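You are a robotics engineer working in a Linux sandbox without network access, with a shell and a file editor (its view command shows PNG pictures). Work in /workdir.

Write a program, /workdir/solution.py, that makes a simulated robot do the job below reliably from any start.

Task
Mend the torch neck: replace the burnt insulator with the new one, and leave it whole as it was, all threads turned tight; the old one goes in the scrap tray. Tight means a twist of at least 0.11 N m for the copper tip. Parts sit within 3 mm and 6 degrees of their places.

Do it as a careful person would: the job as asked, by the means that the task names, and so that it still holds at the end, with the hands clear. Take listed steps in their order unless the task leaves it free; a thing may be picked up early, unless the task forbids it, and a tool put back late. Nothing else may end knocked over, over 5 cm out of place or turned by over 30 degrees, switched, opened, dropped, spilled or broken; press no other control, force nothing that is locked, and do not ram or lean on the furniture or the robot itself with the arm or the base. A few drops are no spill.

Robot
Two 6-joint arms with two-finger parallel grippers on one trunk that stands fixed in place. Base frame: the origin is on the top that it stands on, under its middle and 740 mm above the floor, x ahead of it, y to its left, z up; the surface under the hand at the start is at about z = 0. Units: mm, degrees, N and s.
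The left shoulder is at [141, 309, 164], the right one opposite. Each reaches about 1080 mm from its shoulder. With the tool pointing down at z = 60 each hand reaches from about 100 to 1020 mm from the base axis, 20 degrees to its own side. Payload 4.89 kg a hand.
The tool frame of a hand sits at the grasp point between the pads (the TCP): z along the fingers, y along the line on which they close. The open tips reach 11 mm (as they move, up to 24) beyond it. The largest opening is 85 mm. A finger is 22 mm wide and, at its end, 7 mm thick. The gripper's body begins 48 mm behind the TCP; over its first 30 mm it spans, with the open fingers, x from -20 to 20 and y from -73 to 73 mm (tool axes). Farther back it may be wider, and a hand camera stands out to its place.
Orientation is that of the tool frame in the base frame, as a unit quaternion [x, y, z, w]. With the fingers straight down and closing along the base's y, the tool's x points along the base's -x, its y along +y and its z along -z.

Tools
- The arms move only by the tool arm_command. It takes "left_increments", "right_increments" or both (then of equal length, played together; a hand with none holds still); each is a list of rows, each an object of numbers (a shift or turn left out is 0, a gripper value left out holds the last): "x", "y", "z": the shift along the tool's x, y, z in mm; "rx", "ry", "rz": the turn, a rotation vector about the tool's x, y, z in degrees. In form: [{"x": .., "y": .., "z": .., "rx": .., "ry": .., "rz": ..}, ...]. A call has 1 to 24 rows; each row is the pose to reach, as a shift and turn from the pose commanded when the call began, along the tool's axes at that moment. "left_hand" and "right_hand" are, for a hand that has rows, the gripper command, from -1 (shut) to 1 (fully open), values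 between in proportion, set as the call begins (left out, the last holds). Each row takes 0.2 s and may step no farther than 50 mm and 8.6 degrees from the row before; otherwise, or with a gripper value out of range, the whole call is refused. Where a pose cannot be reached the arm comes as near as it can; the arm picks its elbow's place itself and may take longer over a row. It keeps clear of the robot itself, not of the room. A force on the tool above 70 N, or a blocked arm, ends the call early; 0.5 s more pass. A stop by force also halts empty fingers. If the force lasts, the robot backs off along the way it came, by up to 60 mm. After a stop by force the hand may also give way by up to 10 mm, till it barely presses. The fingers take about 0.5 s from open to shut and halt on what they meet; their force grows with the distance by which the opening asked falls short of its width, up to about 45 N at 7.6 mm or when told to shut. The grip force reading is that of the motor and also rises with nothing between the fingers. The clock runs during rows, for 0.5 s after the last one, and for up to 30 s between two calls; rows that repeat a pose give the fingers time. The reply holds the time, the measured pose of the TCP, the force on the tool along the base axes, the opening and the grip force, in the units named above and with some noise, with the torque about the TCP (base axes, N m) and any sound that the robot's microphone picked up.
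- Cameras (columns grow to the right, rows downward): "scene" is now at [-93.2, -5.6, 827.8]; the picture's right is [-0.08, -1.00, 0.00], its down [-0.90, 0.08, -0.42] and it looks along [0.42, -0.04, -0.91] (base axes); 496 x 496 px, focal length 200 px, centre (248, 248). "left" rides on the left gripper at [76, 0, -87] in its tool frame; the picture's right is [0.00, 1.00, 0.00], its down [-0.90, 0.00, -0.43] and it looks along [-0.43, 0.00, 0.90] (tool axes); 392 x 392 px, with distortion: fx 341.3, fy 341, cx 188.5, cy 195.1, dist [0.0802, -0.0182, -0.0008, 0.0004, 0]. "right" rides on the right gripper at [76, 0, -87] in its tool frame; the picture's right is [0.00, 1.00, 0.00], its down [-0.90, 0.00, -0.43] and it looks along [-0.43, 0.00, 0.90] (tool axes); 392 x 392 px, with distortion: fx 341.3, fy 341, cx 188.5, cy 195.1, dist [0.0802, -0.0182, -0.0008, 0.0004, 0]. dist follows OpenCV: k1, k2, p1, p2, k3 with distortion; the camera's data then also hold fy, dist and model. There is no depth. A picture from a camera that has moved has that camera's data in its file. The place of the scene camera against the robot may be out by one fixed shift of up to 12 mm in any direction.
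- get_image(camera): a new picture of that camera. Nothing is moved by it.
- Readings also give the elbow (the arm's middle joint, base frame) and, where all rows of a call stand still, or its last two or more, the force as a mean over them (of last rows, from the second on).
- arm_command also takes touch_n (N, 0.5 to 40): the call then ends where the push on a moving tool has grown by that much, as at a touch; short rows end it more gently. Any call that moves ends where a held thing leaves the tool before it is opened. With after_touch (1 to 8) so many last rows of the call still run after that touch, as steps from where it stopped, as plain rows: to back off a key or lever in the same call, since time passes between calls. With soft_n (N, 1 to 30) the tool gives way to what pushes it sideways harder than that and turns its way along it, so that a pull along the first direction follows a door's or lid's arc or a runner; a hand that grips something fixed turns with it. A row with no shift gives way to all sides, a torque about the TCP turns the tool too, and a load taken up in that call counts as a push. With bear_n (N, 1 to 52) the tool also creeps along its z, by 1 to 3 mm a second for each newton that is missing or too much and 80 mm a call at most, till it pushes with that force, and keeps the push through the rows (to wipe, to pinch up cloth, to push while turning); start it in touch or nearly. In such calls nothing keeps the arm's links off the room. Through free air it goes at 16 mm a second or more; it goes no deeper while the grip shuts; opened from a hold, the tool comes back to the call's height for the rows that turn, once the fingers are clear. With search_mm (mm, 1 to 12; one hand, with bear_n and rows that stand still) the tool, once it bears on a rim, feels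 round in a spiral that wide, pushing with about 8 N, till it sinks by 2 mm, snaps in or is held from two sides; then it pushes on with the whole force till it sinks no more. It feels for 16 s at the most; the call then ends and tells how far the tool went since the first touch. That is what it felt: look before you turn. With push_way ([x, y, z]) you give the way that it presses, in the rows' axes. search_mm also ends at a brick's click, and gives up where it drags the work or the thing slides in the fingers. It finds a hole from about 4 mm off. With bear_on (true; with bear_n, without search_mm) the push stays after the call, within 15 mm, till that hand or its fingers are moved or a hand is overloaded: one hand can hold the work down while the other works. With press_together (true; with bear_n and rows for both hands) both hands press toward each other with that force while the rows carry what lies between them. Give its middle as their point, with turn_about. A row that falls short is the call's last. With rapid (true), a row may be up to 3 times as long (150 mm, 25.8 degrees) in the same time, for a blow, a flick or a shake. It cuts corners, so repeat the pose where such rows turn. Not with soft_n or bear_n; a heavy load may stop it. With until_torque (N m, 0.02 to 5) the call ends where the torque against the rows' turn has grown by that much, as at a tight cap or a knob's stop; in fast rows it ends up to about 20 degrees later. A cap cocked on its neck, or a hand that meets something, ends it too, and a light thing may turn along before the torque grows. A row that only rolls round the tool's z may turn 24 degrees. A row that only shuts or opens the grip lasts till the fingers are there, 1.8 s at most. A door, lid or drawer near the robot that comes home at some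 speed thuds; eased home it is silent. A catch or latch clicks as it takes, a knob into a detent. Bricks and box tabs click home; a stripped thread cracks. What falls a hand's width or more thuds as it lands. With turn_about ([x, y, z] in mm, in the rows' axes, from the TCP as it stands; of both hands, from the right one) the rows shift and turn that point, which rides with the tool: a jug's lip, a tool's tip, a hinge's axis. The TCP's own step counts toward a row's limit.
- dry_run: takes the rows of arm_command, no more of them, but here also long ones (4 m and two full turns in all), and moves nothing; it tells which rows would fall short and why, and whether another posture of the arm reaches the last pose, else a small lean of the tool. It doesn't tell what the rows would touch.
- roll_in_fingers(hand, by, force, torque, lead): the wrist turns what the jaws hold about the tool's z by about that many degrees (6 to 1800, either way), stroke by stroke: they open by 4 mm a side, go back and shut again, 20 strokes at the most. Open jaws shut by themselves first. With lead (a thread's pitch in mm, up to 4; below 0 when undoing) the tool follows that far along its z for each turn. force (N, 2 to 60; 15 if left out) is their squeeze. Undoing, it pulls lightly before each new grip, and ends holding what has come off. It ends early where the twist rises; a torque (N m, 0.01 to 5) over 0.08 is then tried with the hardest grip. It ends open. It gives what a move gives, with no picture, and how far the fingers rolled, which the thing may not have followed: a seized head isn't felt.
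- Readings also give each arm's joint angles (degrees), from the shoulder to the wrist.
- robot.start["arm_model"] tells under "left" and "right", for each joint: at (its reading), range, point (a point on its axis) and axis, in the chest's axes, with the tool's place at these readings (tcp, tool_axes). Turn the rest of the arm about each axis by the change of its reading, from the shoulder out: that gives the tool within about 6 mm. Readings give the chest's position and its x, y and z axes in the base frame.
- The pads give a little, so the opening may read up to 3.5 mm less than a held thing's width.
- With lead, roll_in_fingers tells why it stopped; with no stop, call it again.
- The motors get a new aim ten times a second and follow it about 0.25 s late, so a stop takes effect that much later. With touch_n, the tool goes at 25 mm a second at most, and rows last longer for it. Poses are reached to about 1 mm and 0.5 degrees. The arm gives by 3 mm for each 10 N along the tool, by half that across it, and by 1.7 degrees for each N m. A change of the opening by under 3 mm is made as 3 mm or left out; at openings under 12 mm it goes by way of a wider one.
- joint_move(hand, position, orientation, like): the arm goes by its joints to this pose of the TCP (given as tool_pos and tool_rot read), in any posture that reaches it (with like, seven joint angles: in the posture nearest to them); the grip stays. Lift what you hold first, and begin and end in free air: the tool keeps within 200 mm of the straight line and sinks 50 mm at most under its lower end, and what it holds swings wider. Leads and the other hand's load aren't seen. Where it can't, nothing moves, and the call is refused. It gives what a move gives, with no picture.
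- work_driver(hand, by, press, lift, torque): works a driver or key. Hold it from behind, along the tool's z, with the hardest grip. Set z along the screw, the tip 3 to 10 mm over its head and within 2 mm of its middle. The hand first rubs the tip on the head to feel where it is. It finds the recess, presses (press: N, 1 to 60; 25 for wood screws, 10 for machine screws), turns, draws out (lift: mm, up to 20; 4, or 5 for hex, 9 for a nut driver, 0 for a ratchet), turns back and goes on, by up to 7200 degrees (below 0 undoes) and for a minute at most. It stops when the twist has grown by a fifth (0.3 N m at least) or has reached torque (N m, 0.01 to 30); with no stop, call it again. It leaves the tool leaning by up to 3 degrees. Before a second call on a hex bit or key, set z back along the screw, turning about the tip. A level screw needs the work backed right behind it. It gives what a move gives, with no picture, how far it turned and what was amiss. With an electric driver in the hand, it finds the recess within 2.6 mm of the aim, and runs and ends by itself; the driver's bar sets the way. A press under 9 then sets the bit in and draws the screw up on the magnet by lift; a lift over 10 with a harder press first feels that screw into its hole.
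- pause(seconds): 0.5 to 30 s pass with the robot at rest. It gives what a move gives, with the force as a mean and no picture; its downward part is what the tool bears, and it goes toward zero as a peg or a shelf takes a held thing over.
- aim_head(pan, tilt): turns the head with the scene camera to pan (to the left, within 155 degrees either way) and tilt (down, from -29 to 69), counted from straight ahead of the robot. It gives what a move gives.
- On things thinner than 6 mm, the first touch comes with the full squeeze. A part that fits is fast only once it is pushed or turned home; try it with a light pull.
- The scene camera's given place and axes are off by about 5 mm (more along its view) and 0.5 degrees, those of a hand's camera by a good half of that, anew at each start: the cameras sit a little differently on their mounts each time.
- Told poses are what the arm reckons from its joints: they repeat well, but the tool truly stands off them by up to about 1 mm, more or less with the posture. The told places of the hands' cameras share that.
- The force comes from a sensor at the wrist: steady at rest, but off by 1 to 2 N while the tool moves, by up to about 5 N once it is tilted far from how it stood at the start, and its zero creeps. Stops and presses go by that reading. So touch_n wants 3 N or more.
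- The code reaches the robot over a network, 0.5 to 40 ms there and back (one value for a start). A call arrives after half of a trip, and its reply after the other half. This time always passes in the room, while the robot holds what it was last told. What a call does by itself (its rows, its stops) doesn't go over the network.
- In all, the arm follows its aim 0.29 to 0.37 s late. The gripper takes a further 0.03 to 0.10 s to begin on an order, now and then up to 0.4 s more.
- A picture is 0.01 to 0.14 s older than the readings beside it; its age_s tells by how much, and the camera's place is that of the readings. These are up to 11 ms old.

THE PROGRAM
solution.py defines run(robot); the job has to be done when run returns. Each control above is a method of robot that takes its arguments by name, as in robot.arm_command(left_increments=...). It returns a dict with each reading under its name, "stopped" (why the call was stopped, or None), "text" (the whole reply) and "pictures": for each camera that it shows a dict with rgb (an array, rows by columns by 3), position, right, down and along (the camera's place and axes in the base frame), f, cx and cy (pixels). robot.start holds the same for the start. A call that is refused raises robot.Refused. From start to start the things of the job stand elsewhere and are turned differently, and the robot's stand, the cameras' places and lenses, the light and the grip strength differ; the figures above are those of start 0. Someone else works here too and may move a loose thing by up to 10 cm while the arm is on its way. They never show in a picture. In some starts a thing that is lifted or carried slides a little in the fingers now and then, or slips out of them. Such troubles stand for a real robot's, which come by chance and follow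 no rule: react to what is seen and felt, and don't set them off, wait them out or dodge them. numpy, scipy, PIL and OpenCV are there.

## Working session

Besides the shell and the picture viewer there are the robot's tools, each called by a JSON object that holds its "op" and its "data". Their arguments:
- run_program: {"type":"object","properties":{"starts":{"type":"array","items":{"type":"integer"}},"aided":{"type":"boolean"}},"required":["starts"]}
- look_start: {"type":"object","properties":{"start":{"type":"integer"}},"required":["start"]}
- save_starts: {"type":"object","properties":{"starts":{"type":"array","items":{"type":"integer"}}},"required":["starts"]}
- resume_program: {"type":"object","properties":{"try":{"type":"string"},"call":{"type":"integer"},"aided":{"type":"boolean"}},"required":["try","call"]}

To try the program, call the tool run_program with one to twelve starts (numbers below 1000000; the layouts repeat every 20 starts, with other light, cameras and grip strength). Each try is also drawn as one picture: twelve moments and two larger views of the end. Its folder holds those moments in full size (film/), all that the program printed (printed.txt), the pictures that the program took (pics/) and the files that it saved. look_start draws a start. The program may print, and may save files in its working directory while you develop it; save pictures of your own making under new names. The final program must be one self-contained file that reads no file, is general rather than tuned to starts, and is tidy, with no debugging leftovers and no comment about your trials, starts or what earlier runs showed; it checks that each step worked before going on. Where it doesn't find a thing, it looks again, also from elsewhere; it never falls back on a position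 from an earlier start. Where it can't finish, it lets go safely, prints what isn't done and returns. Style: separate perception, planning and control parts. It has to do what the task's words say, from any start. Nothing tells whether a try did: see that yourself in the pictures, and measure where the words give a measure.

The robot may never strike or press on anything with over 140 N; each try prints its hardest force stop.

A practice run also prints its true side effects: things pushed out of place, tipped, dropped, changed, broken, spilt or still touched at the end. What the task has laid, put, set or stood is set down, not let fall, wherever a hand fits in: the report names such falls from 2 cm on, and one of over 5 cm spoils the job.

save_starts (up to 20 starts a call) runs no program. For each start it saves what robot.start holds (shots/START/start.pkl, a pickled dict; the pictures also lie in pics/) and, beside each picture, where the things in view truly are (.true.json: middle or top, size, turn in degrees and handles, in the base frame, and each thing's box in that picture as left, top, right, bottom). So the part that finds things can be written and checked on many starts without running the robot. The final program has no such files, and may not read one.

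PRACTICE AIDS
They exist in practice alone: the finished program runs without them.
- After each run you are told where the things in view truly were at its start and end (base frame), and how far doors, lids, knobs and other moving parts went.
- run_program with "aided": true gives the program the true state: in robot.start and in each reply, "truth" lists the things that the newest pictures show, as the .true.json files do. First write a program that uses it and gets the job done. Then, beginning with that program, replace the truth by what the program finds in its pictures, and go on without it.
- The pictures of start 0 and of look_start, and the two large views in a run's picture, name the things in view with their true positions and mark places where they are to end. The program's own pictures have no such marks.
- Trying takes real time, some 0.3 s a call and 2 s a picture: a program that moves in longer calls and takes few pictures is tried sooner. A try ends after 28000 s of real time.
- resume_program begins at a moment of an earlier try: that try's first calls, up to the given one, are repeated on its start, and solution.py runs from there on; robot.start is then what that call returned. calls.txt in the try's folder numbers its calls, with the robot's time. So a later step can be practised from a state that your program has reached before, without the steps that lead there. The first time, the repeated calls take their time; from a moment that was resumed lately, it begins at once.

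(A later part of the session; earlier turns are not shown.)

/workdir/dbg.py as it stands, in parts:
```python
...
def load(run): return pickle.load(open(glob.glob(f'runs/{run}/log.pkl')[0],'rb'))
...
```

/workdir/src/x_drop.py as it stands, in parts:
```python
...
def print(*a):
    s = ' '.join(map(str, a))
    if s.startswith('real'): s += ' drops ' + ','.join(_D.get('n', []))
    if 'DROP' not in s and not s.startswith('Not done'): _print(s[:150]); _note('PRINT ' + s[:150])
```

```bash
cd /workdir; ls runs/052_start100/pics | tail -12; cat runs/052_start100/pics/$(ls runs/052_start100/pics | grep json | tail -1) | head -c 600
```

```text
233_right.json
233_right.png
278_right.json
278_right.png
284_right.json
284_right.png
289_right.json
289_right.png
309_right.json
309_right.png
312_right.json
312_right.png
{"position": [172.4, -167.3, 304.3], "right": [-1.0, 0.006, 0.0046], "down": [0.0074, 0.9001, 0.4357], "along": [-0.0015, 0.4358, -0.9001], "f": 341.3, "cx": 188.5, "cy": 195.1, "fy": 341.0, "dist": [0.0802, -0.0182, -0.0008, 0.0004, 0], "model": "radial", "age_s": 0.033}
```

```bash
cd /workdir && cat > check.py <<'E'
import sys,glob,json,cv2,numpy as np
cols=[]
for run in sys.argv[1:]:
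    F=sorted(glob.glob(f'runs/{run}/pics/*_right.json'),key=lambda f:int(f.split('/')[-1].split('_')[0])); J=[json.load(open(f)) for f in F]
    def tcp(j):
        return np.array(j['position'])+np.array([j['right'],j['down'],j['along']]).T@np.array([0,31.0,111.0])
    T=np.array([tcp(j) for j in J]); neck=T[1:4,:2].mean(0)
    on=[i for i in range(5,len(F)) if np.hypot(*(T[i,:2]-neck))<8 and T[i,2]>120]
    tip=[i for i in on if 183<T[i,2]<188.6][-1]; noz=on[-1]
    ims=[cv2.imread(F[i][:-4]+'png')[130:350,130:250] for i in (tip,noz)]
    c=cv2.resize(np.vstack(ims),None,fx=1.3,fy=1.3); cv2.putText(c,run.split('start')[1],(3,16),0,0.6,(0,255,0),2); cols.append(c)
    print(run,np.round(T[[tip,noz],2],1),end='; ')
cv2.imwrite('my/a.png',np.hstack(cols))
E
python3 check.py $(cd runs; ls -d 052_*)
```

```text
Traceback (most recent call last):
  File "/workdir/check.py", line 9, in <module>
    tip=[i for i in on if 183<T[i,2]<188.6][-1]; noz=on[-1]
        ~~~~~~~~~~~~~~~~~~~~~~~~~~~~~~~~~~~^^^^
IndexError: list index out of range
```

View /workdir/my/a.png

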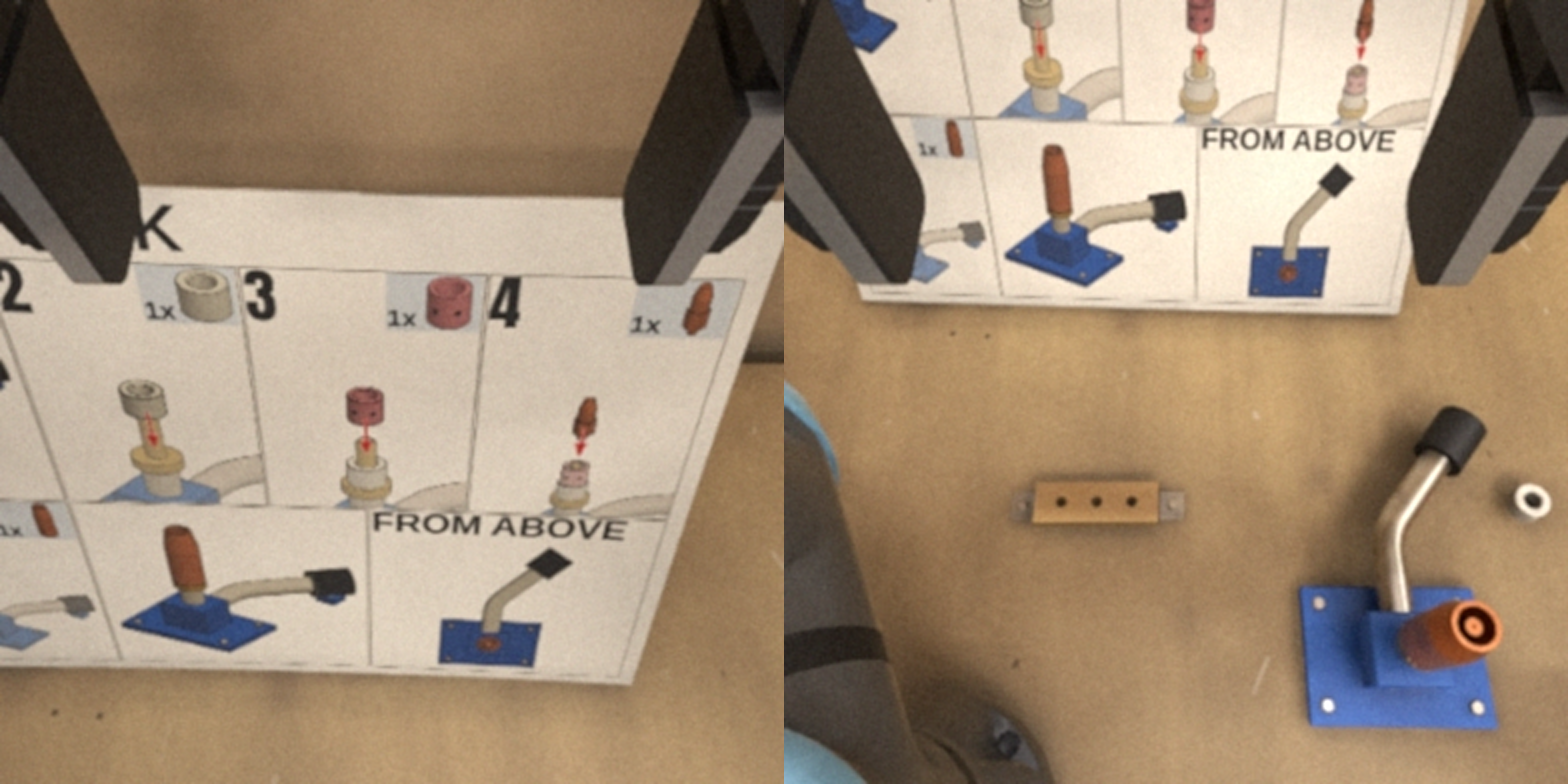

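```bash
cd /workdir && ls runs/052_start100/pics | grep png | tr '\n' ' '; python3 - <<'E'
import glob,json,numpy as np
for f in sorted(glob.glob('runs/052_start100/pics/*_right.json')):
    j=json.load(open(f)); print(f[-14:-11],np.round(np.array(j['position'])+np.array([j['right'],j['down'],j['along']]).T@np.array([0,31.0,111.0])),end=' ')
E
```

```text
000_left.png 000_right.png 000_scene.png 005_scene.png 008_right.png 011_right.png 013_right.png 016_right.png 020_right.png 024_right.png 027_right.png 053_right.png 107_right.png 133_right.png 158_right.png 164_right.png 168_right.png 176_right.png 191_right.png 196_right.png 203_right.png 221_right.png 226_right.png 233_right.png 278_right.png 284_right.png 289_right.png 309_right.png 312_right.png 000 [385.  44. 406.] 008 [144. 135. 291.] 011 [152. 141. 190.] 013 [152. 142. 190.] 016 [152. 141. 190.] 020 [189. -26. 380.] 024 [190. 274. 380.] 027 [325.  84. 380.] 053 [149.  24. 116.] 107 [286. 175.  87.] 133 [167. 250.  64.] 158 [173. -92.  30.] 164 [173. -92. 220.] 168 [252.  41.  62.] 176 [252.  41.  26.] 191 [156. 143. 136.] 196 [166. 249.  64.] 203 [167. 248.  26.] 221 [156. 143. 154.] 226 [284. 175.  86.] 233 [287. 174.  34.] 278 [157. 143. 187.] 284 [150.  23. 116.] 289 [151.  24.  44.] 309 [155. 143. 190.] 312 [172. -91. 218.] 
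```

```bash
cd /workdir && sed -i 's/neck=T\[1:4,:2\].mean(0)/neck=T[2:5,:2].mean(0)/; s/np.hypot(\*(T\[i,:2\]-neck))<8/np.hypot(*(T[i,:2]-neck))<22/' check.py && python3 check.py $(cd runs; ls -d 052_*)
```

```text
052_start100 [186.9 190.1]; 052_start101 [186.9 190.4]; 052_start102 [187.3 190.3]; 052_start103 [186.7 190.5]; 052_start104 [186.8 189.7]; 052_start105 [187.1 189.9]; 052_start106 [187.3 191.2]; 052_start107 [186.9 190.8]; 052_start108 [187.1 191.3]; 052_start109 [187.8 190.3]; 
```

View /workdir/my/a.png

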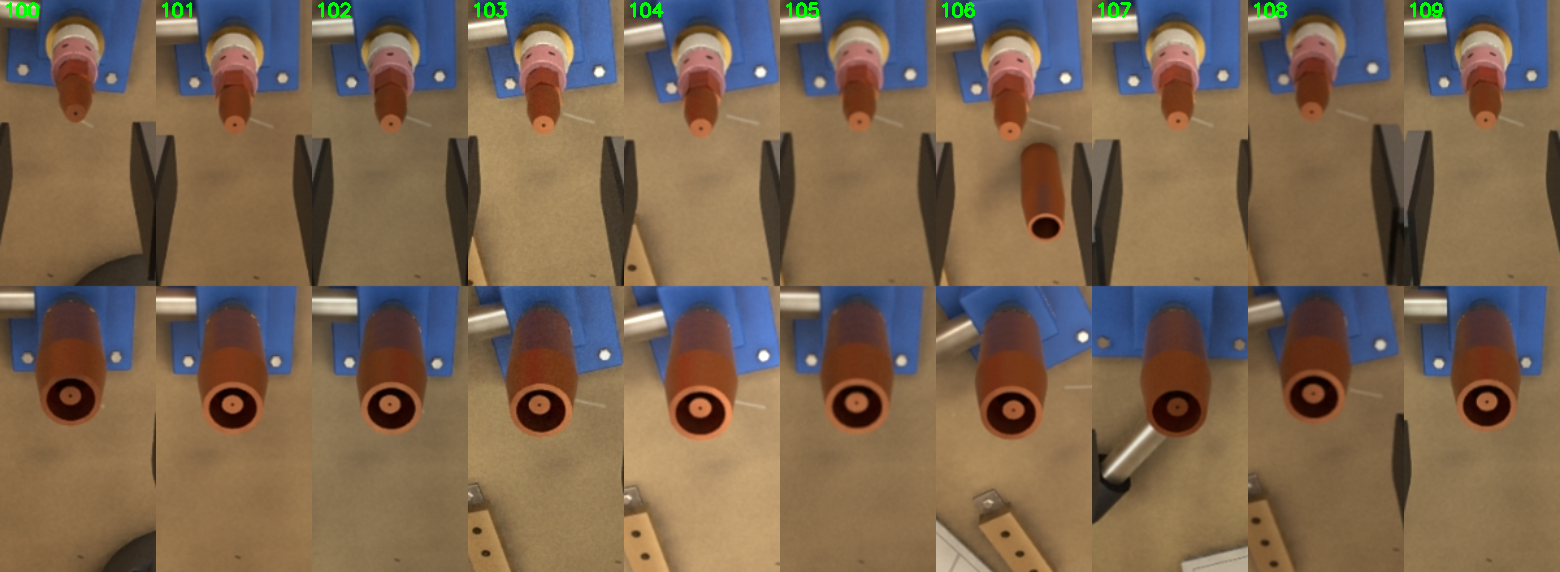

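{"op": "run_program", "data": {"starts": [210,211,212,213,214,215,216,217,218,219]}}

```text
start 210: the program ran to its end; ended at 435 s after 298 calls; force stops 0; side effects: none; picture: runs/053_start210/film.png
truly, at the start (base frame, mm): copper nozzle middle [305.0, 45.0, 109.0], turned -90.0 degrees; neck scrap top [376.0, -127.0, 4.0], turned 126.0 degrees; leaflet middle [582.0, 298.0, 133.0], turned -77.0 degrees; ball valve lever middle [526.0, -399.0, 48.0], turned to 0.0 degrees (shut 90.0, open 0.0); ball valve middle [520.0, -385.0, 22.0], turned -65.0 degrees; scrap tray middle [376.0, -127.0, 14.0], turned 126.0 degrees
truly, at the end (base frame, mm): copper nozzle middle [305.0, 45.0, 109.0], turned -120.0 degrees; burnt insulator middle [375.0, -130.0, 12.0], turned -150.0 degrees; neck scrap top [376.0, -127.0, 4.0], turned 126.0 degrees; scrap tray middle [376.0, -127.0, 14.0], turned 126.0 degrees; ball valve lever middle [526.0, -399.0, 48.0], turned to 0.0 degrees (shut 90.0, open 0.0)
truly, parts that move: ball valve lever turns from 90 (shut) to 0 (open) degrees: 0 at the start, 0 to 0 on the way, 0 at the end
The neck is mended, its tip tight at 0.18 N m; the burnt insulator is in the tray.

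start 211: the program ran to its end; ended at 413 s after 295 calls; force stops 0; side effects: none; picture: runs/053_start211/film.png
truly, at the start (base frame, mm): copper nozzle middle [155.0, 95.0, 109.0], turned -90.0 degrees; neck scrap top [172.0, -95.0, 4.0], turned 93.0 degrees; leaflet middle [416.0, 356.0, 133.0], turned -76.0 degrees
truly, at the end (base frame, mm): copper nozzle middle [155.0, 95.0, 109.0], turned -90.0 degrees; burnt insulator middle [169.0, -95.0, 12.0], turned -90.0 degrees; neck scrap top [172.0, -95.0, 4.0], turned 93.0 degrees; scrap tray middle [172.0, -95.0, 14.0], turned 93.0 degrees; ball valve lever middle [376.0, -348.0, 48.0], turned to 0.0 degrees (shut 90.0, open 0.0); ball valve middle [370.0, -335.0, 22.0], turned -65.0 degrees
truly, parts that move: ball valve lever turns from 90 (shut) to 0 (open) degrees: 0 at the start, 0 to 0 on the way, 0 at the end
Trying again, since the copper tip slipped.
The neck is mended, its tip tight at 0.18 N m; the burnt insulator is in the tray.

start 212: the program ran to its end; ended at 456 s after 313 calls; force stops 0; side effects: none; picture: runs/053_start212/film.png
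truly, at the start (base frame, mm): new insulator middle [126.0, 8.0, 8.0], turned 146.0 degrees; copper nozzle middle [255.0, 45.0, 109.0], turned -90.0 degrees; neck scrap top [329.0, -92.0, 4.0], turned -42.0 degrees; leaflet middle [600.0, 236.0, 133.0], turned -94.0 degrees; ball valve lever middle [476.0, -399.0, 48.0], turned to 0.0 degrees (shut 90.0, open 0.0); ball valve middle [470.0, -385.0, 22.0], turned -65.0 degrees; scrap tray middle [329.0, -92.0, 14.0], turned -42.0 degrees
truly, at the end (base frame, mm): copper tip middle [255.0, 45.0, 121.0], turned 151.0 degrees; copper nozzle middle [255.0, 45.0, 109.0], turned -165.0 degrees; burnt insulator middle [330.0, -93.0, 12.0], turned 165.0 degrees; neck scrap top [329.0, -92.0, 4.0], turned -42.0 degrees; scrap tray middle [329.0, -92.0, 14.0], turned -42.0 degrees; ball valve lever middle [476.0, -399.0, 48.0], turned to 0.0 degrees (shut 90.0, open 0.0); ball valve middle [470.0, -385.0, 22.0], turned -65.0 degrees
truly, parts that move: ball valve lever turns from 90 (shut) to 0 (open) degrees: 0 at the start, 0 to 0 on the way, 0 at the end
Trying again, since the copper nozzle slipped.
The neck is mended, its tip tight at 0.18 N m; the burnt insulator is in the tray.

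start 213: the program ran to its end; ended at 425 s after 278 calls; force stops 0; side effects: none; picture: runs/053_start213/film.png
truly, at the start (base frame, mm): copper nozzle middle [305.0, 145.0, 109.0], turned -90.0 degrees; neck scrap top [335.0, -96.0, 4.0], turned 78.0 degrees; leaflet middle [562.0, 268.0, 133.0], turned -76.0 degrees; scrap tray middle [335.0, -96.0, 14.0], turned 78.0 degrees; ball valve lever middle [526.0, -298.0, 48.0], turned to 0.0 degrees (shut 90.0, open 0.0)
truly, at the end (base frame, mm): copper nozzle middle [305.0, 145.0, 109.0], turned -120.0 degrees; burnt insulator middle [333.0, -98.0, 12.0], turned -65.0 degrees; neck scrap top [335.0, -96.0, 4.0], turned 78.0 degrees; scrap tray middle [335.0, -96.0, 14.0], turned 78.0 degrees; ball valve lever middle [526.0, -298.0, 48.0], turned to 0.0 degrees (shut 90.0, open 0.0); ball valve middle [520.0, -285.0, 22.0], turned -65.0 degrees
truly, parts that move: ball valve lever turns from 90 (shut) to 0 (open) degrees: 0 at the start, 0 to 0 on the way, 0 at the end
The neck is mended, its tip tight at 0.16 N m; the burnt insulator is in the tray.

start 214: the program ran to its end; ended at 418 s after 282 calls; force stops 0; side effects: none; picture: runs/053_start214/film.png
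truly, at the start (base frame, mm): new insulator middle [282.0, -158.0, 8.0], turned -112.0 degrees; copper nozzle middle [305.0, 145.0, 109.0], turned -90.0 degrees; neck scrap top [398.0, 20.0, 4.0], turned -17.0 degrees; leaflet middle [545.0, 378.0, 133.0], turned -92.0 degrees; ball valve lever middle [526.0, -299.0, 48.0], turned to 0.0 degrees (shut 90.0, open 0.0); scrap tray middle [398.0, 20.0, 14.0], turned -17.0 degrees; ball valve middle [520.0, -285.0, 22.0], turned -65.0 degrees
truly, at the end (base frame, mm): copper tip middle [305.0, 145.0, 121.0], turned 151.0 degrees; copper nozzle middle [305.0, 145.0, 109.0], turned -90.0 degrees; burnt insulator middle [397.0, 19.0, 12.0], turned -90.0 degrees; neck scrap top [398.0, 20.0, 4.0], turned -17.0 degrees; scrap tray middle [398.0, 20.0, 14.0], turned -17.0 degrees; ball valve lever middle [526.0, -299.0, 48.0], turned to 0.0 degrees (shut 90.0, open 0.0); ball valve middle [520.0, -285.0, 22.0], turned -65.0 degrees
truly, parts that move: ball valve lever turns from 90 (shut) to 0 (open) degrees: 0 at the start, 0 to 0 on the way, 0 at the end
The neck is mended, its tip tight at 0.19 N m; the burnt insulator is in the tray.

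start 215: the program ran to its end; ended at 408 s after 289 calls; force stops 0; side effects: none; picture: runs/053_start215/film.png
truly, at the start (base frame, mm): new insulator middle [105.0, -93.0, 8.0], turned -3.0 degrees; copper nozzle middle [305.0, 45.0, 109.0], turned -90.0 degrees; neck scrap top [223.0, -82.0, 4.0], turned 17.0 degrees; ball valve lever middle [526.0, -399.0, 48.0], turned to 0.0 degrees (shut 90.0, open 0.0); ball valve middle [520.0, -385.0, 22.0], turned -65.0 degrees; leaflet middle [603.0, 288.0, 133.0], turned -90.0 degrees
truly, at the end (base frame, mm): copper tip middle [305.0, 45.0, 121.0], turned 173.0 degrees; copper nozzle middle [305.0, 45.0, 109.0], turned -90.0 degrees; burnt insulator middle [222.0, -83.0, 12.0], turned -135.0 degrees; neck scrap top [223.0, -82.0, 4.0], turned 17.0 degrees; scrap tray middle [223.0, -82.0, 14.0], turned 17.0 degrees; ball valve lever middle [526.0, -399.0, 48.0], turned to 0.0 degrees (shut 90.0, open 0.0)
truly, parts that move: ball valve lever turns from 90 (shut) to 0 (open) degrees: 0 at the start, 0 to 0 on the way, 0 at the end
The neck is mended, its tip tight at 0.16 N m; the burnt insulator is in the tray.

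start 216: the program ran to its end; ended at 407 s after 273 calls; force stops 0; side effects: none; picture: runs/053_start216/film.png
truly, at the start (base frame, mm): copper nozzle middle [305.0, 95.0, 109.0], turned -90.0 degrees; neck scrap top [233.0, -51.0, 4.0], turned 8.0 degrees; leaflet middle [543.0, 228.0, 133.0], turned -84.0 degrees; ball valve lever middle [526.0, -349.0, 48.0], turned to 0.0 degrees (shut 90.0, open 0.0); ball valve middle [520.0, -335.0, 22.0], turned -65.0 degrees
truly, at the end (base frame, mm): copper nozzle middle [305.0, 95.0, 109.0], turned -90.0 degrees; burnt insulator middle [231.0, -52.0, 12.0], turned -151.0 degrees; neck scrap top [233.0, -51.0, 4.0], turned 8.0 degrees; scrap tray middle [233.0, -51.0, 14.0], turned 8.0 degrees; ball valve middle [520.0, -335.0, 22.0], turned -65.0 degrees
truly, parts that move: ball valve lever turns from 90 (shut) to 0 (open) degrees: 0 at the start, 0 to 0 on the way, 0 at the end
The neck is mended, its tip tight at 0.19 N m; the burnt insulator is in the tray.

start 217: the program ran to its end; ended at 388 s after 272 calls; force stops 0; side effects: none; picture: runs/053_start217/film.png
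truly, at the start (base frame, mm): copper nozzle middle [205.0, 145.0, 109.0], turned -90.0 degrees; neck scrap top [222.0, -99.0, 4.0], turned -81.0 degrees; leaflet middle [447.0, 458.0, 133.0], turned -85.0 degrees; scrap tray middle [222.0, -99.0, 14.0], turned -81.0 degrees
truly, at the end (base frame, mm): copper nozzle middle [205.0, 145.0, 109.0], turned -90.0 degrees; burnt insulator middle [221.0, -99.0, 12.0], turned -90.0 degrees; neck scrap top [222.0, -99.0, 4.0], turned -81.0 degrees; scrap tray middle [222.0, -99.0, 14.0], turned -81.0 degrees; ball valve lever middle [426.0, -299.0, 48.0], turned to 0.0 degrees (shut 90.0, open 0.0); ball valve middle [420.0, -285.0, 22.0], turned -65.0 degrees
truly, parts that move: ball valve lever turns from 90 (shut) to 0 (open) degrees: 0 at the start, 0 to 0 on the way, 0 at the end
The neck is mended, its tip tight at 0.17 N m; the burnt insulator is in the tray.

start 218: the program ran to its end; ended at 415 s after 291 calls; force stops 0; side effects: none; picture: runs/053_start218/film.png
truly, at the start (base frame, mm): copper nozzle middle [255.0, 95.0, 109.0], turned -90.0 degrees; neck scrap top [185.0, -77.0, 4.0], turned -55.0 degrees; leaflet middle [562.0, 343.0, 133.0], turned -84.0 degrees; ball valve lever middle [476.0, -349.0, 48.0], turned to 0.0 degrees (shut 90.0, open 0.0); ball valve middle [470.0, -335.0, 22.0], turned -65.0 degrees
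truly, at the end (base frame, mm): copper tip middle [255.0, 95.0, 121.0], turned -90.0 degrees; copper nozzle middle [255.0, 95.0, 109.0], turned -90.0 degrees; burnt insulator middle [184.0, -77.0, 12.0], turned -90.0 degrees; neck scrap top [185.0, -77.0, 4.0], turned -55.0 degrees; scrap tray middle [185.0, -77.0, 14.0], turned -55.0 degrees; ball valve lever middle [476.0, -349.0, 48.0], turned to 0.0 degrees (shut 90.0, open 0.0); ball valve middle [470.0, -335.0, 22.0], turned -65.0 degrees
truly, parts that move: ball valve lever turns from 90 (shut) to 0 (open) degrees: 0 at the start, 0 to 0 on the way, 0 at the end
The neck is mended, its tip tight at 0.18 N m; the burnt insulator is in the tray.

start 219: the program ran to its end; ended at 404 s after 272 calls; force stops 0; side effects: none; picture: runs/053_start219/film.png
truly, at the start (base frame, mm): copper nozzle middle [305.0, 95.0, 109.0], turned -90.0 degrees; neck scrap top [476.0, -116.0, 4.0], turned -82.0 degrees; leaflet middle [546.0, 224.0, 133.0], turned -79.0 degrees; ball valve lever middle [526.0, -349.0, 48.0], turned to 0.0 degrees (shut 90.0, open 0.0); ball valve middle [520.0, -335.0, 22.0], turned -65.0 degrees; scrap tray middle [476.0, -116.0, 14.0], turned -82.0 degrees
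truly, at the end (base frame, mm): copper nozzle middle [305.0, 95.0, 109.0], turned -90.0 degrees; burnt insulator middle [477.0, -117.0, 12.0], turned -175.0 degrees; neck scrap top [476.0, -116.0, 4.0], turned -82.0 degrees; scrap tray middle [476.0, -116.0, 14.0], turned -82.0 degrees; ball valve middle [520.0, -335.0, 22.0], turned -65.0 degrees
truly, parts that move: ball valve lever turns from 90 (shut) to 0 (open) degrees: 0 at the start, 0 to 0 on the way, 0 at the end
The neck is mended, its tip tight at 0.18 N m; the burnt insulator is in the tray.
```

```bash
cd /workdir; python3 check.py $(cd runs; ls -d 053_*)
```

```text
053_start210 [186.8 190.3]; 053_start211 [186.8 190.9]; 053_start212 [186.9 190. ]; 053_start213 [187.4 190.1]; 053_start214 [187.4 190.8]; 053_start215 [187.  190.6]; 053_start216 [186.9 190.2]; 053_start217 [187.2 191.2]; 053_start218 [187.2 190.9]; 053_start219 [187.1 190. ]; 
```

View /workdir/my/a.png

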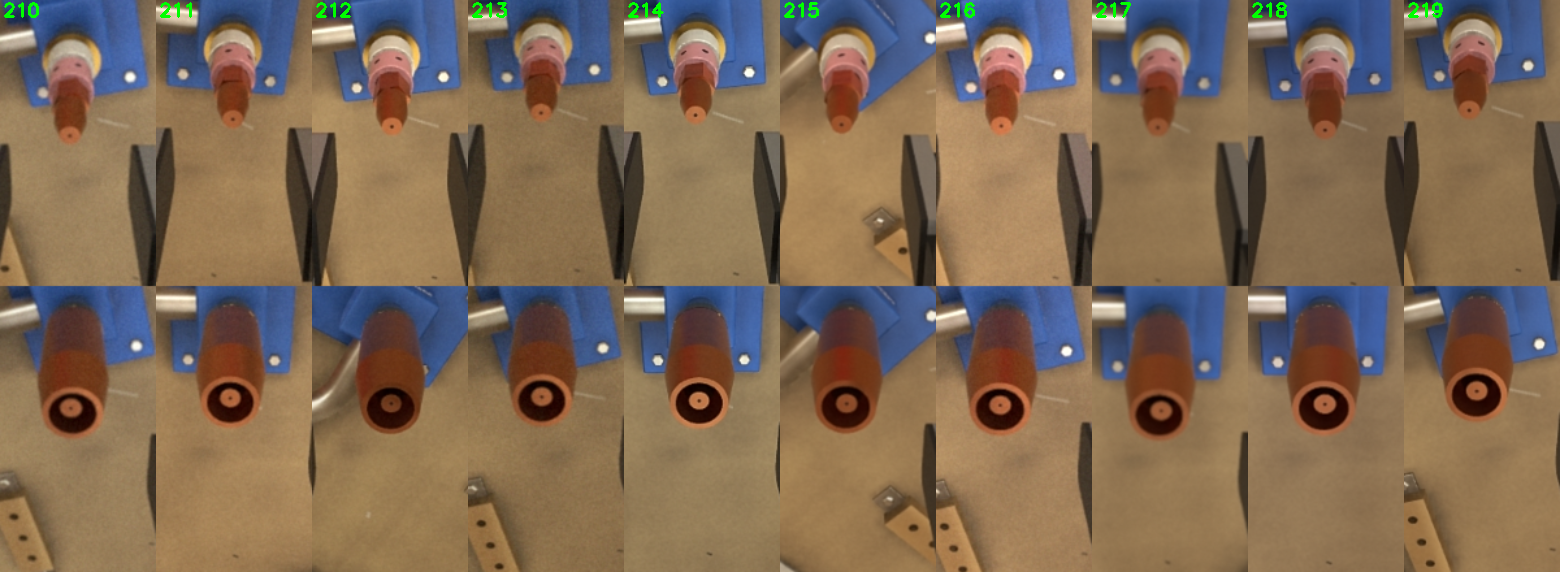

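{"op": "run_program", "data": {"starts": [3020,4121,5222,6323,7424,8525,9626,10727,11828,12929]}}

```text
start 3020: the program ran to its end; ended at 990 s after 827 calls; force stops 2, the hardest at 102 N; side effects: none; picture: runs/054_start3020/film.png
truly, at the start (base frame, mm): new insulator middle [251.0, 43.0, 8.0], turned -107.0 degrees; copper nozzle middle [155.0, 145.0, 109.0], turned -90.0 degrees; neck scrap top [172.0, -90.0, 4.0], turned 168.0 degrees; leaflet middle [506.0, 315.0, 133.0], turned -92.0 degrees
truly, at the end (base frame, mm): copper tip middle [207.0, 177.0, 20.0], turned 155.0 degrees; copper nozzle middle [150.0, 40.0, 35.0], turned -120.0 degrees; burnt insulator middle [171.0, -88.0, 12.0], turned -167.0 degrees; neck scrap top [172.0, -90.0, 4.0], turned 168.0 degrees; scrap tray middle [172.0, -90.0, 14.0], turned 168.0 degrees; ball valve lever middle [376.0, -298.0, 48.0], turned to 0.0 degrees (shut 90.0, open 0.0); ball valve middle [370.0, -285.0, 22.0], turned -65.0 degrees
truly, parts that move: ball valve lever turns from 90 (shut) to 0 (open) degrees: 0 at the start, 0 to 0 on the way, 0 at the end
Trying again, since the copper tip slipped.
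Trying again, since the copper tip was not found within reach.
The left hand gives up, since the left arm was held up: stopped in row 13 (left hand): the force on the tool passed its limit at 70 N (the readings are from after the stop) (hand on the other arm); the commanded pose is now the measured one.
Trying again, since the copper tip was not found within reach.
The left hand gives up, since the left arm was held up: stopped in row 17 (left hand): the force on the tool passed its limit at 102 N (the readings are from after the stop) (hand on the other arm); the commanded pose is now the measured one.
Stopped at screwing the tip in tight: the right arm was held up: it fell short.
Not done: screwing the tip in tight; pushing the nozzle on; checking the scrap tray.
The hand could not be raised: the right arm was held up: it fell short.

start 4121: the program ran to its end; ended at 411 s after 277 calls; force stops 0; side effects: none; picture: runs/054_start4121/film.png
truly, at the start (base frame, mm): copper nozzle middle [205.0, 45.0, 109.0], turned -90.0 degrees; neck scrap top [237.0, -216.0, 4.0], turned 91.0 degrees; leaflet middle [510.0, 147.0, 133.0], turned -99.0 degrees; ball valve lever middle [426.0, -399.0, 48.0], turned to 0.0 degrees (shut 90.0, open 0.0); ball valve middle [420.0, -385.0, 22.0], turned -65.0 degrees
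truly, at the end (base frame, mm): copper tip middle [205.0, 45.0, 121.0], turned 146.0 degrees; copper nozzle middle [205.0, 45.0, 109.0], turned -90.0 degrees; burnt insulator middle [237.0, -215.0, 12.0], turned -90.0 degrees; neck scrap top [237.0, -216.0, 4.0], turned 91.0 degrees; scrap tray middle [237.0, -216.0, 14.0], turned 91.0 degrees; leaflet middle [510.0, 147.0, 133.0], turned -99.0 degrees; ball valve lever middle [426.0, -399.0, 48.0], turned to 0.0 degrees (shut 90.0, open 0.0); ball valve middle [420.0, -385.0, 22.0], turned -65.0 degrees
truly, parts that move: ball valve lever turns from 90 (shut) to 0 (open) degrees: 0 at the start, 0 to 0 on the way, 0 at the end
The neck is mended, its tip tight at 0.20 N m; the burnt insulator is in the tray.

start 5222: the program ran to its end; ended at 409 s after 274 calls; force stops 0; side effects: none; picture: runs/054_start5222/film.png
truly, at the start (base frame, mm): new insulator middle [155.0, 42.0, 8.0], turned 93.0 degrees; copper nozzle middle [255.0, 95.0, 109.0], turned -90.0 degrees; neck scrap top [190.0, -78.0, 4.0], turned 9.0 degrees; leaflet middle [509.0, 390.0, 133.0], turned -99.0 degrees; ball valve lever middle [476.0, -348.0, 48.0], turned to 0.0 degrees (shut 90.0, open 0.0)
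truly, at the end (base frame, mm): copper tip middle [255.0, 95.0, 121.0], turned -127.0 degrees; copper nozzle middle [255.0, 95.0, 109.0], turned -150.0 degrees; burnt insulator middle [190.0, -80.0, 12.0], turned -91.0 degrees; neck scrap top [190.0, -78.0, 4.0], turned 9.0 degrees; scrap tray middle [190.0, -78.0, 14.0], turned 9.0 degrees; ball valve lever middle [476.0, -348.0, 48.0], turned to 0.0 degrees (shut 90.0, open 0.0); ball valve middle [470.0, -335.0, 22.0], turned -65.0 degrees
truly, parts that move: ball valve lever turns from 90 (shut) to 0 (open) degrees: 0 at the start, 0 to 0 on the way, 0 at the end
The neck is mended, its tip tight at 0.21 N m; the burnt insulator is in the tray.

start 6323: the program ran to its end; ended at 395 s after 277 calls; force stops 0; side effects: none; picture: runs/054_start6323/film.png
truly, at the start (base frame, mm): copper nozzle middle [305.0, 95.0, 109.0], turned -90.0 degrees; neck scrap top [343.0, -68.0, 4.0], turned -74.0 degrees; leaflet middle [526.0, 382.0, 133.0], turned -71.0 degrees; scrap tray middle [343.0, -68.0, 14.0], turned -74.0 degrees
truly, at the end (base frame, mm): copper tip middle [305.0, 95.0, 121.0], turned -155.0 degrees; copper nozzle middle [305.0, 95.0, 109.0], turned -90.0 degrees; burnt insulator middle [343.0, -67.0, 12.0], turned -90.0 degrees; neck scrap top [343.0, -68.0, 4.0], turned -74.0 degrees; scrap tray middle [343.0, -68.0, 14.0], turned -74.0 degrees; ball valve middle [520.0, -335.0, 22.0], turned -65.0 degrees
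The neck is mended, its tip tight at 0.17 N m; the burnt insulator is in the tray.

start 7424: the program ran to its end; ended at 458 s after 318 calls; force stops 0; side effects: none; picture: runs/054_start7424/film.png
truly, at the start (base frame, mm): copper nozzle middle [305.0, 45.0, 109.0], turned -90.0 degrees; neck scrap top [401.0, -108.0, 4.0], turned -100.0 degrees; leaflet middle [551.0, 282.0, 133.0], turned -72.0 degrees; ball valve lever middle [526.0, -398.0, 48.0], turned to 0.0 degrees (shut 90.0, open 0.0); ball valve middle [520.0, -385.0, 22.0], turned -65.0 degrees
truly, at the end (base frame, mm): copper nozzle middle [305.0, 45.0, 109.0], turned -90.0 degrees; burnt insulator middle [399.0, -109.0, 12.0], turned -136.0 degrees; neck scrap top [401.0, -108.0, 4.0], turned -100.0 degrees; scrap tray middle [401.0, -108.0, 14.0], turned -100.0 degrees; ball valve lever middle [526.0, -398.0, 48.0], turned to 0.0 degrees (shut 90.0, open 0.0)
truly, parts that move: ball valve lever turns from 90 (shut) to 0 (open) degrees: 0 at the start, 0 to 0 on the way, 0 at the end
Trying again, since the copper tip slipped.
The neck is mended, its tip tight at 0.20 N m; the burnt insulator is in the tray.

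start 8525: the program ran to its end; ended at 393 s after 280 calls; force stops 0; side effects: none; picture: runs/054_start8525/film.png
truly, at the start (base frame, mm): copper nozzle middle [305.0, 145.0, 109.0], turned -90.0 degrees; neck scrap top [360.0, -103.0, 4.0], turned -103.0 degrees; leaflet middle [569.0, 406.0, 133.0], turned -106.0 degrees; scrap tray middle [360.0, -103.0, 14.0], turned -103.0 degrees; ball valve lever middle [526.0, -299.0, 48.0], turned to 0.0 degrees (shut 90.0, open 0.0); ball valve middle [520.0, -285.0, 22.0], turned -65.0 degrees
truly, at the end (base frame, mm): copper tip middle [305.0, 145.0, 121.0], turned 149.0 degrees; copper nozzle middle [305.0, 145.0, 109.0], turned -90.0 degrees; burnt insulator middle [359.0, -101.0, 12.0], turned -90.0 degrees; neck scrap top [360.0, -103.0, 4.0], turned -103.0 degrees; scrap tray middle [360.0, -103.0, 14.0], turned -103.0 degrees; ball valve lever middle [526.0, -299.0, 48.0], turned to 0.0 degrees (shut 90.0, open 0.0); ball valve middle [520.0, -285.0, 22.0], turned -65.0 degrees
truly, parts that move: ball valve lever turns from 90 (shut) to 0 (open) degrees: 0 at the start, 0 to 0 on the way, 0 at the end
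The neck is mended, its tip tight at 0.16 N m; the burnt insulator is in the tray.

start 9626: the program ran to its end; ended at 379 s after 258 calls; force stops 0; side effects: none; picture: runs/054_start9626/film.png
truly, at the start (base frame, mm): new insulator middle [207.0, -16.0, 8.0], turned -5.0 degrees; copper nozzle middle [305.0, 95.0, 109.0], turned -90.0 degrees; neck scrap top [381.0, -56.0, 4.0], turned 37.0 degrees; leaflet middle [528.0, 324.0, 133.0], turned -82.0 degrees; scrap tray middle [381.0, -56.0, 14.0], turned 37.0 degrees; ball valve lever middle [526.0, -349.0, 48.0], turned to 0.0 degrees (shut 90.0, open 0.0); ball valve middle [520.0, -335.0, 22.0], turned -65.0 degrees
truly, at the end (base frame, mm): copper nozzle middle [305.0, 95.0, 109.0], turned -90.0 degrees; burnt insulator middle [380.0, -57.0, 12.0], turned -120.0 degrees; neck scrap top [381.0, -56.0, 4.0], turned 37.0 degrees; scrap tray middle [381.0, -56.0, 14.0], turned 37.0 degrees; ball valve lever middle [526.0, -349.0, 48.0], turned to 0.0 degrees (shut 90.0, open 0.0); ball valve middle [520.0, -335.0, 22.0], turned -65.0 degrees
truly, parts that move: ball valve lever turns from 90 (shut) to 0 (open) degrees: 0 at the start, 0 to 0 on the way, 0 at the end
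The neck is mended, its tip tight at 0.17 N m; the burnt insulator is in the tray.

start 10727: the program ran to its end; ended at 426 s after 295 calls; force stops 0; side effects: none; picture: runs/054_start10727/film.png
truly, at the start (base frame, mm): new insulator middle [168.0, -80.0, 8.0], turned -65.0 degrees; copper nozzle middle [255.0, 95.0, 109.0], turned -90.0 degrees; neck scrap top [435.0, -106.0, 4.0], turned -60.0 degrees; leaflet middle [505.0, 338.0, 133.0], turned -71.0 degrees; scrap tray middle [435.0, -106.0, 14.0], turned -60.0 degrees; ball valve lever middle [476.0, -349.0, 48.0], turned to 0.0 degrees (shut 90.0, open 0.0); ball valve middle [470.0, -335.0, 22.0], turned -65.0 degrees
truly, at the end (base frame, mm): copper nozzle middle [255.0, 95.0, 109.0], turned -77.0 degrees; burnt insulator middle [437.0, -108.0, 12.0], turned -89.0 degrees; neck scrap top [435.0, -106.0, 4.0], turned -60.0 degrees; scrap tray middle [435.0, -106.0, 14.0], turned -60.0 degrees; ball valve lever middle [476.0, -349.0, 48.0], turned to 0.0 degrees (shut 90.0, open 0.0); ball valve middle [470.0, -335.0, 22.0], turned -65.0 degrees
truly, parts that move: ball valve lever turns from 90 (shut) to 0 (open) degrees: 0 at the start, 0 to 0 on the way, 0 at the end
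Trying again, since the copper nozzle slipped.
The neck is mended, its tip tight at 0.18 N m; the burnt insulator is in the tray.

start 11828: the program ran to its end; ended at 396 s after 278 calls; force stops 0; side effects: none; picture: runs/054_start11828/film.png
truly, at the start (base frame, mm): new insulator middle [323.0, 7.0, 8.0], turned -48.0 degrees; copper nozzle middle [305.0, 95.0, 109.0], turned -90.0 degrees; neck scrap top [417.0, -130.0, 4.0], turned -100.0 degrees; leaflet middle [605.0, 318.0, 133.0], turned -74.0 degrees; scrap tray middle [417.0, -130.0, 14.0], turned -100.0 degrees; ball valve lever middle [526.0, -349.0, 48.0], turned to 0.0 degrees (shut 90.0, open 0.0)
truly, at the end (base frame, mm): copper tip middle [305.0, 95.0, 121.0], turned -108.0 degrees; copper nozzle middle [305.0, 96.0, 109.0], turned -90.0 degrees; burnt insulator middle [414.0, -131.0, 12.0], turned -90.0 degrees; neck scrap top [417.0, -130.0, 4.0], turned -100.0 degrees; scrap tray middle [417.0, -130.0, 14.0], turned -100.0 degrees; ball valve lever middle [526.0, -349.0, 48.0], turned to 0.0 degrees (shut 90.0, open 0.0); ball valve middle [520.0, -335.0, 22.0], turned -65.0 degrees
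truly, parts that move: ball valve lever turns from 90 (shut) to 0 (open) degrees: 0 at the start, 0 to 0 on the way, 0 at the end
The neck is mended, its tip tight at 0.18 N m; the burnt insulator is in the tray.

start 12929: the program ran to its end; ended at 410 s after 281 calls; force stops 0; side effects: none; picture: runs/054_start12929/film.png
truly, at the start (base frame, mm): copper nozzle middle [255.0, 95.0, 109.0], turned -90.0 degrees; neck scrap top [266.0, -88.0, 4.0], turned -124.0 degrees; leaflet middle [583.0, 230.0, 133.0], turned -84.0 degrees; scrap tray middle [266.0, -88.0, 14.0], turned -124.0 degrees; ball valve lever middle [476.0, -349.0, 48.0], turned to 0.0 degrees (shut 90.0, open 0.0)
truly, at the end (base frame, mm): copper tip middle [255.0, 95.0, 121.0], turned -38.0 degrees; copper nozzle middle [255.0, 95.0, 109.0], turned -90.0 degrees; burnt insulator middle [267.0, -90.0, 12.0], turned -90.0 degrees; neck scrap top [266.0, -88.0, 4.0], turned -124.0 degrees; scrap tray middle [266.0, -88.0, 14.0], turned -124.0 degrees; ball valve lever middle [476.0, -349.0, 48.0], turned to 0.0 degrees (shut 90.0, open 0.0); ball valve middle [470.0, -335.0, 22.0], turned -65.0 degrees
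truly, parts that move: ball valve lever turns from 90 (shut) to 0 (open) degrees: 0 at the start, 0 to 0 on the way, 0 at the end
The neck is mended, its tip tight at 0.19 N m; the burnt insulator is in the tray.
```

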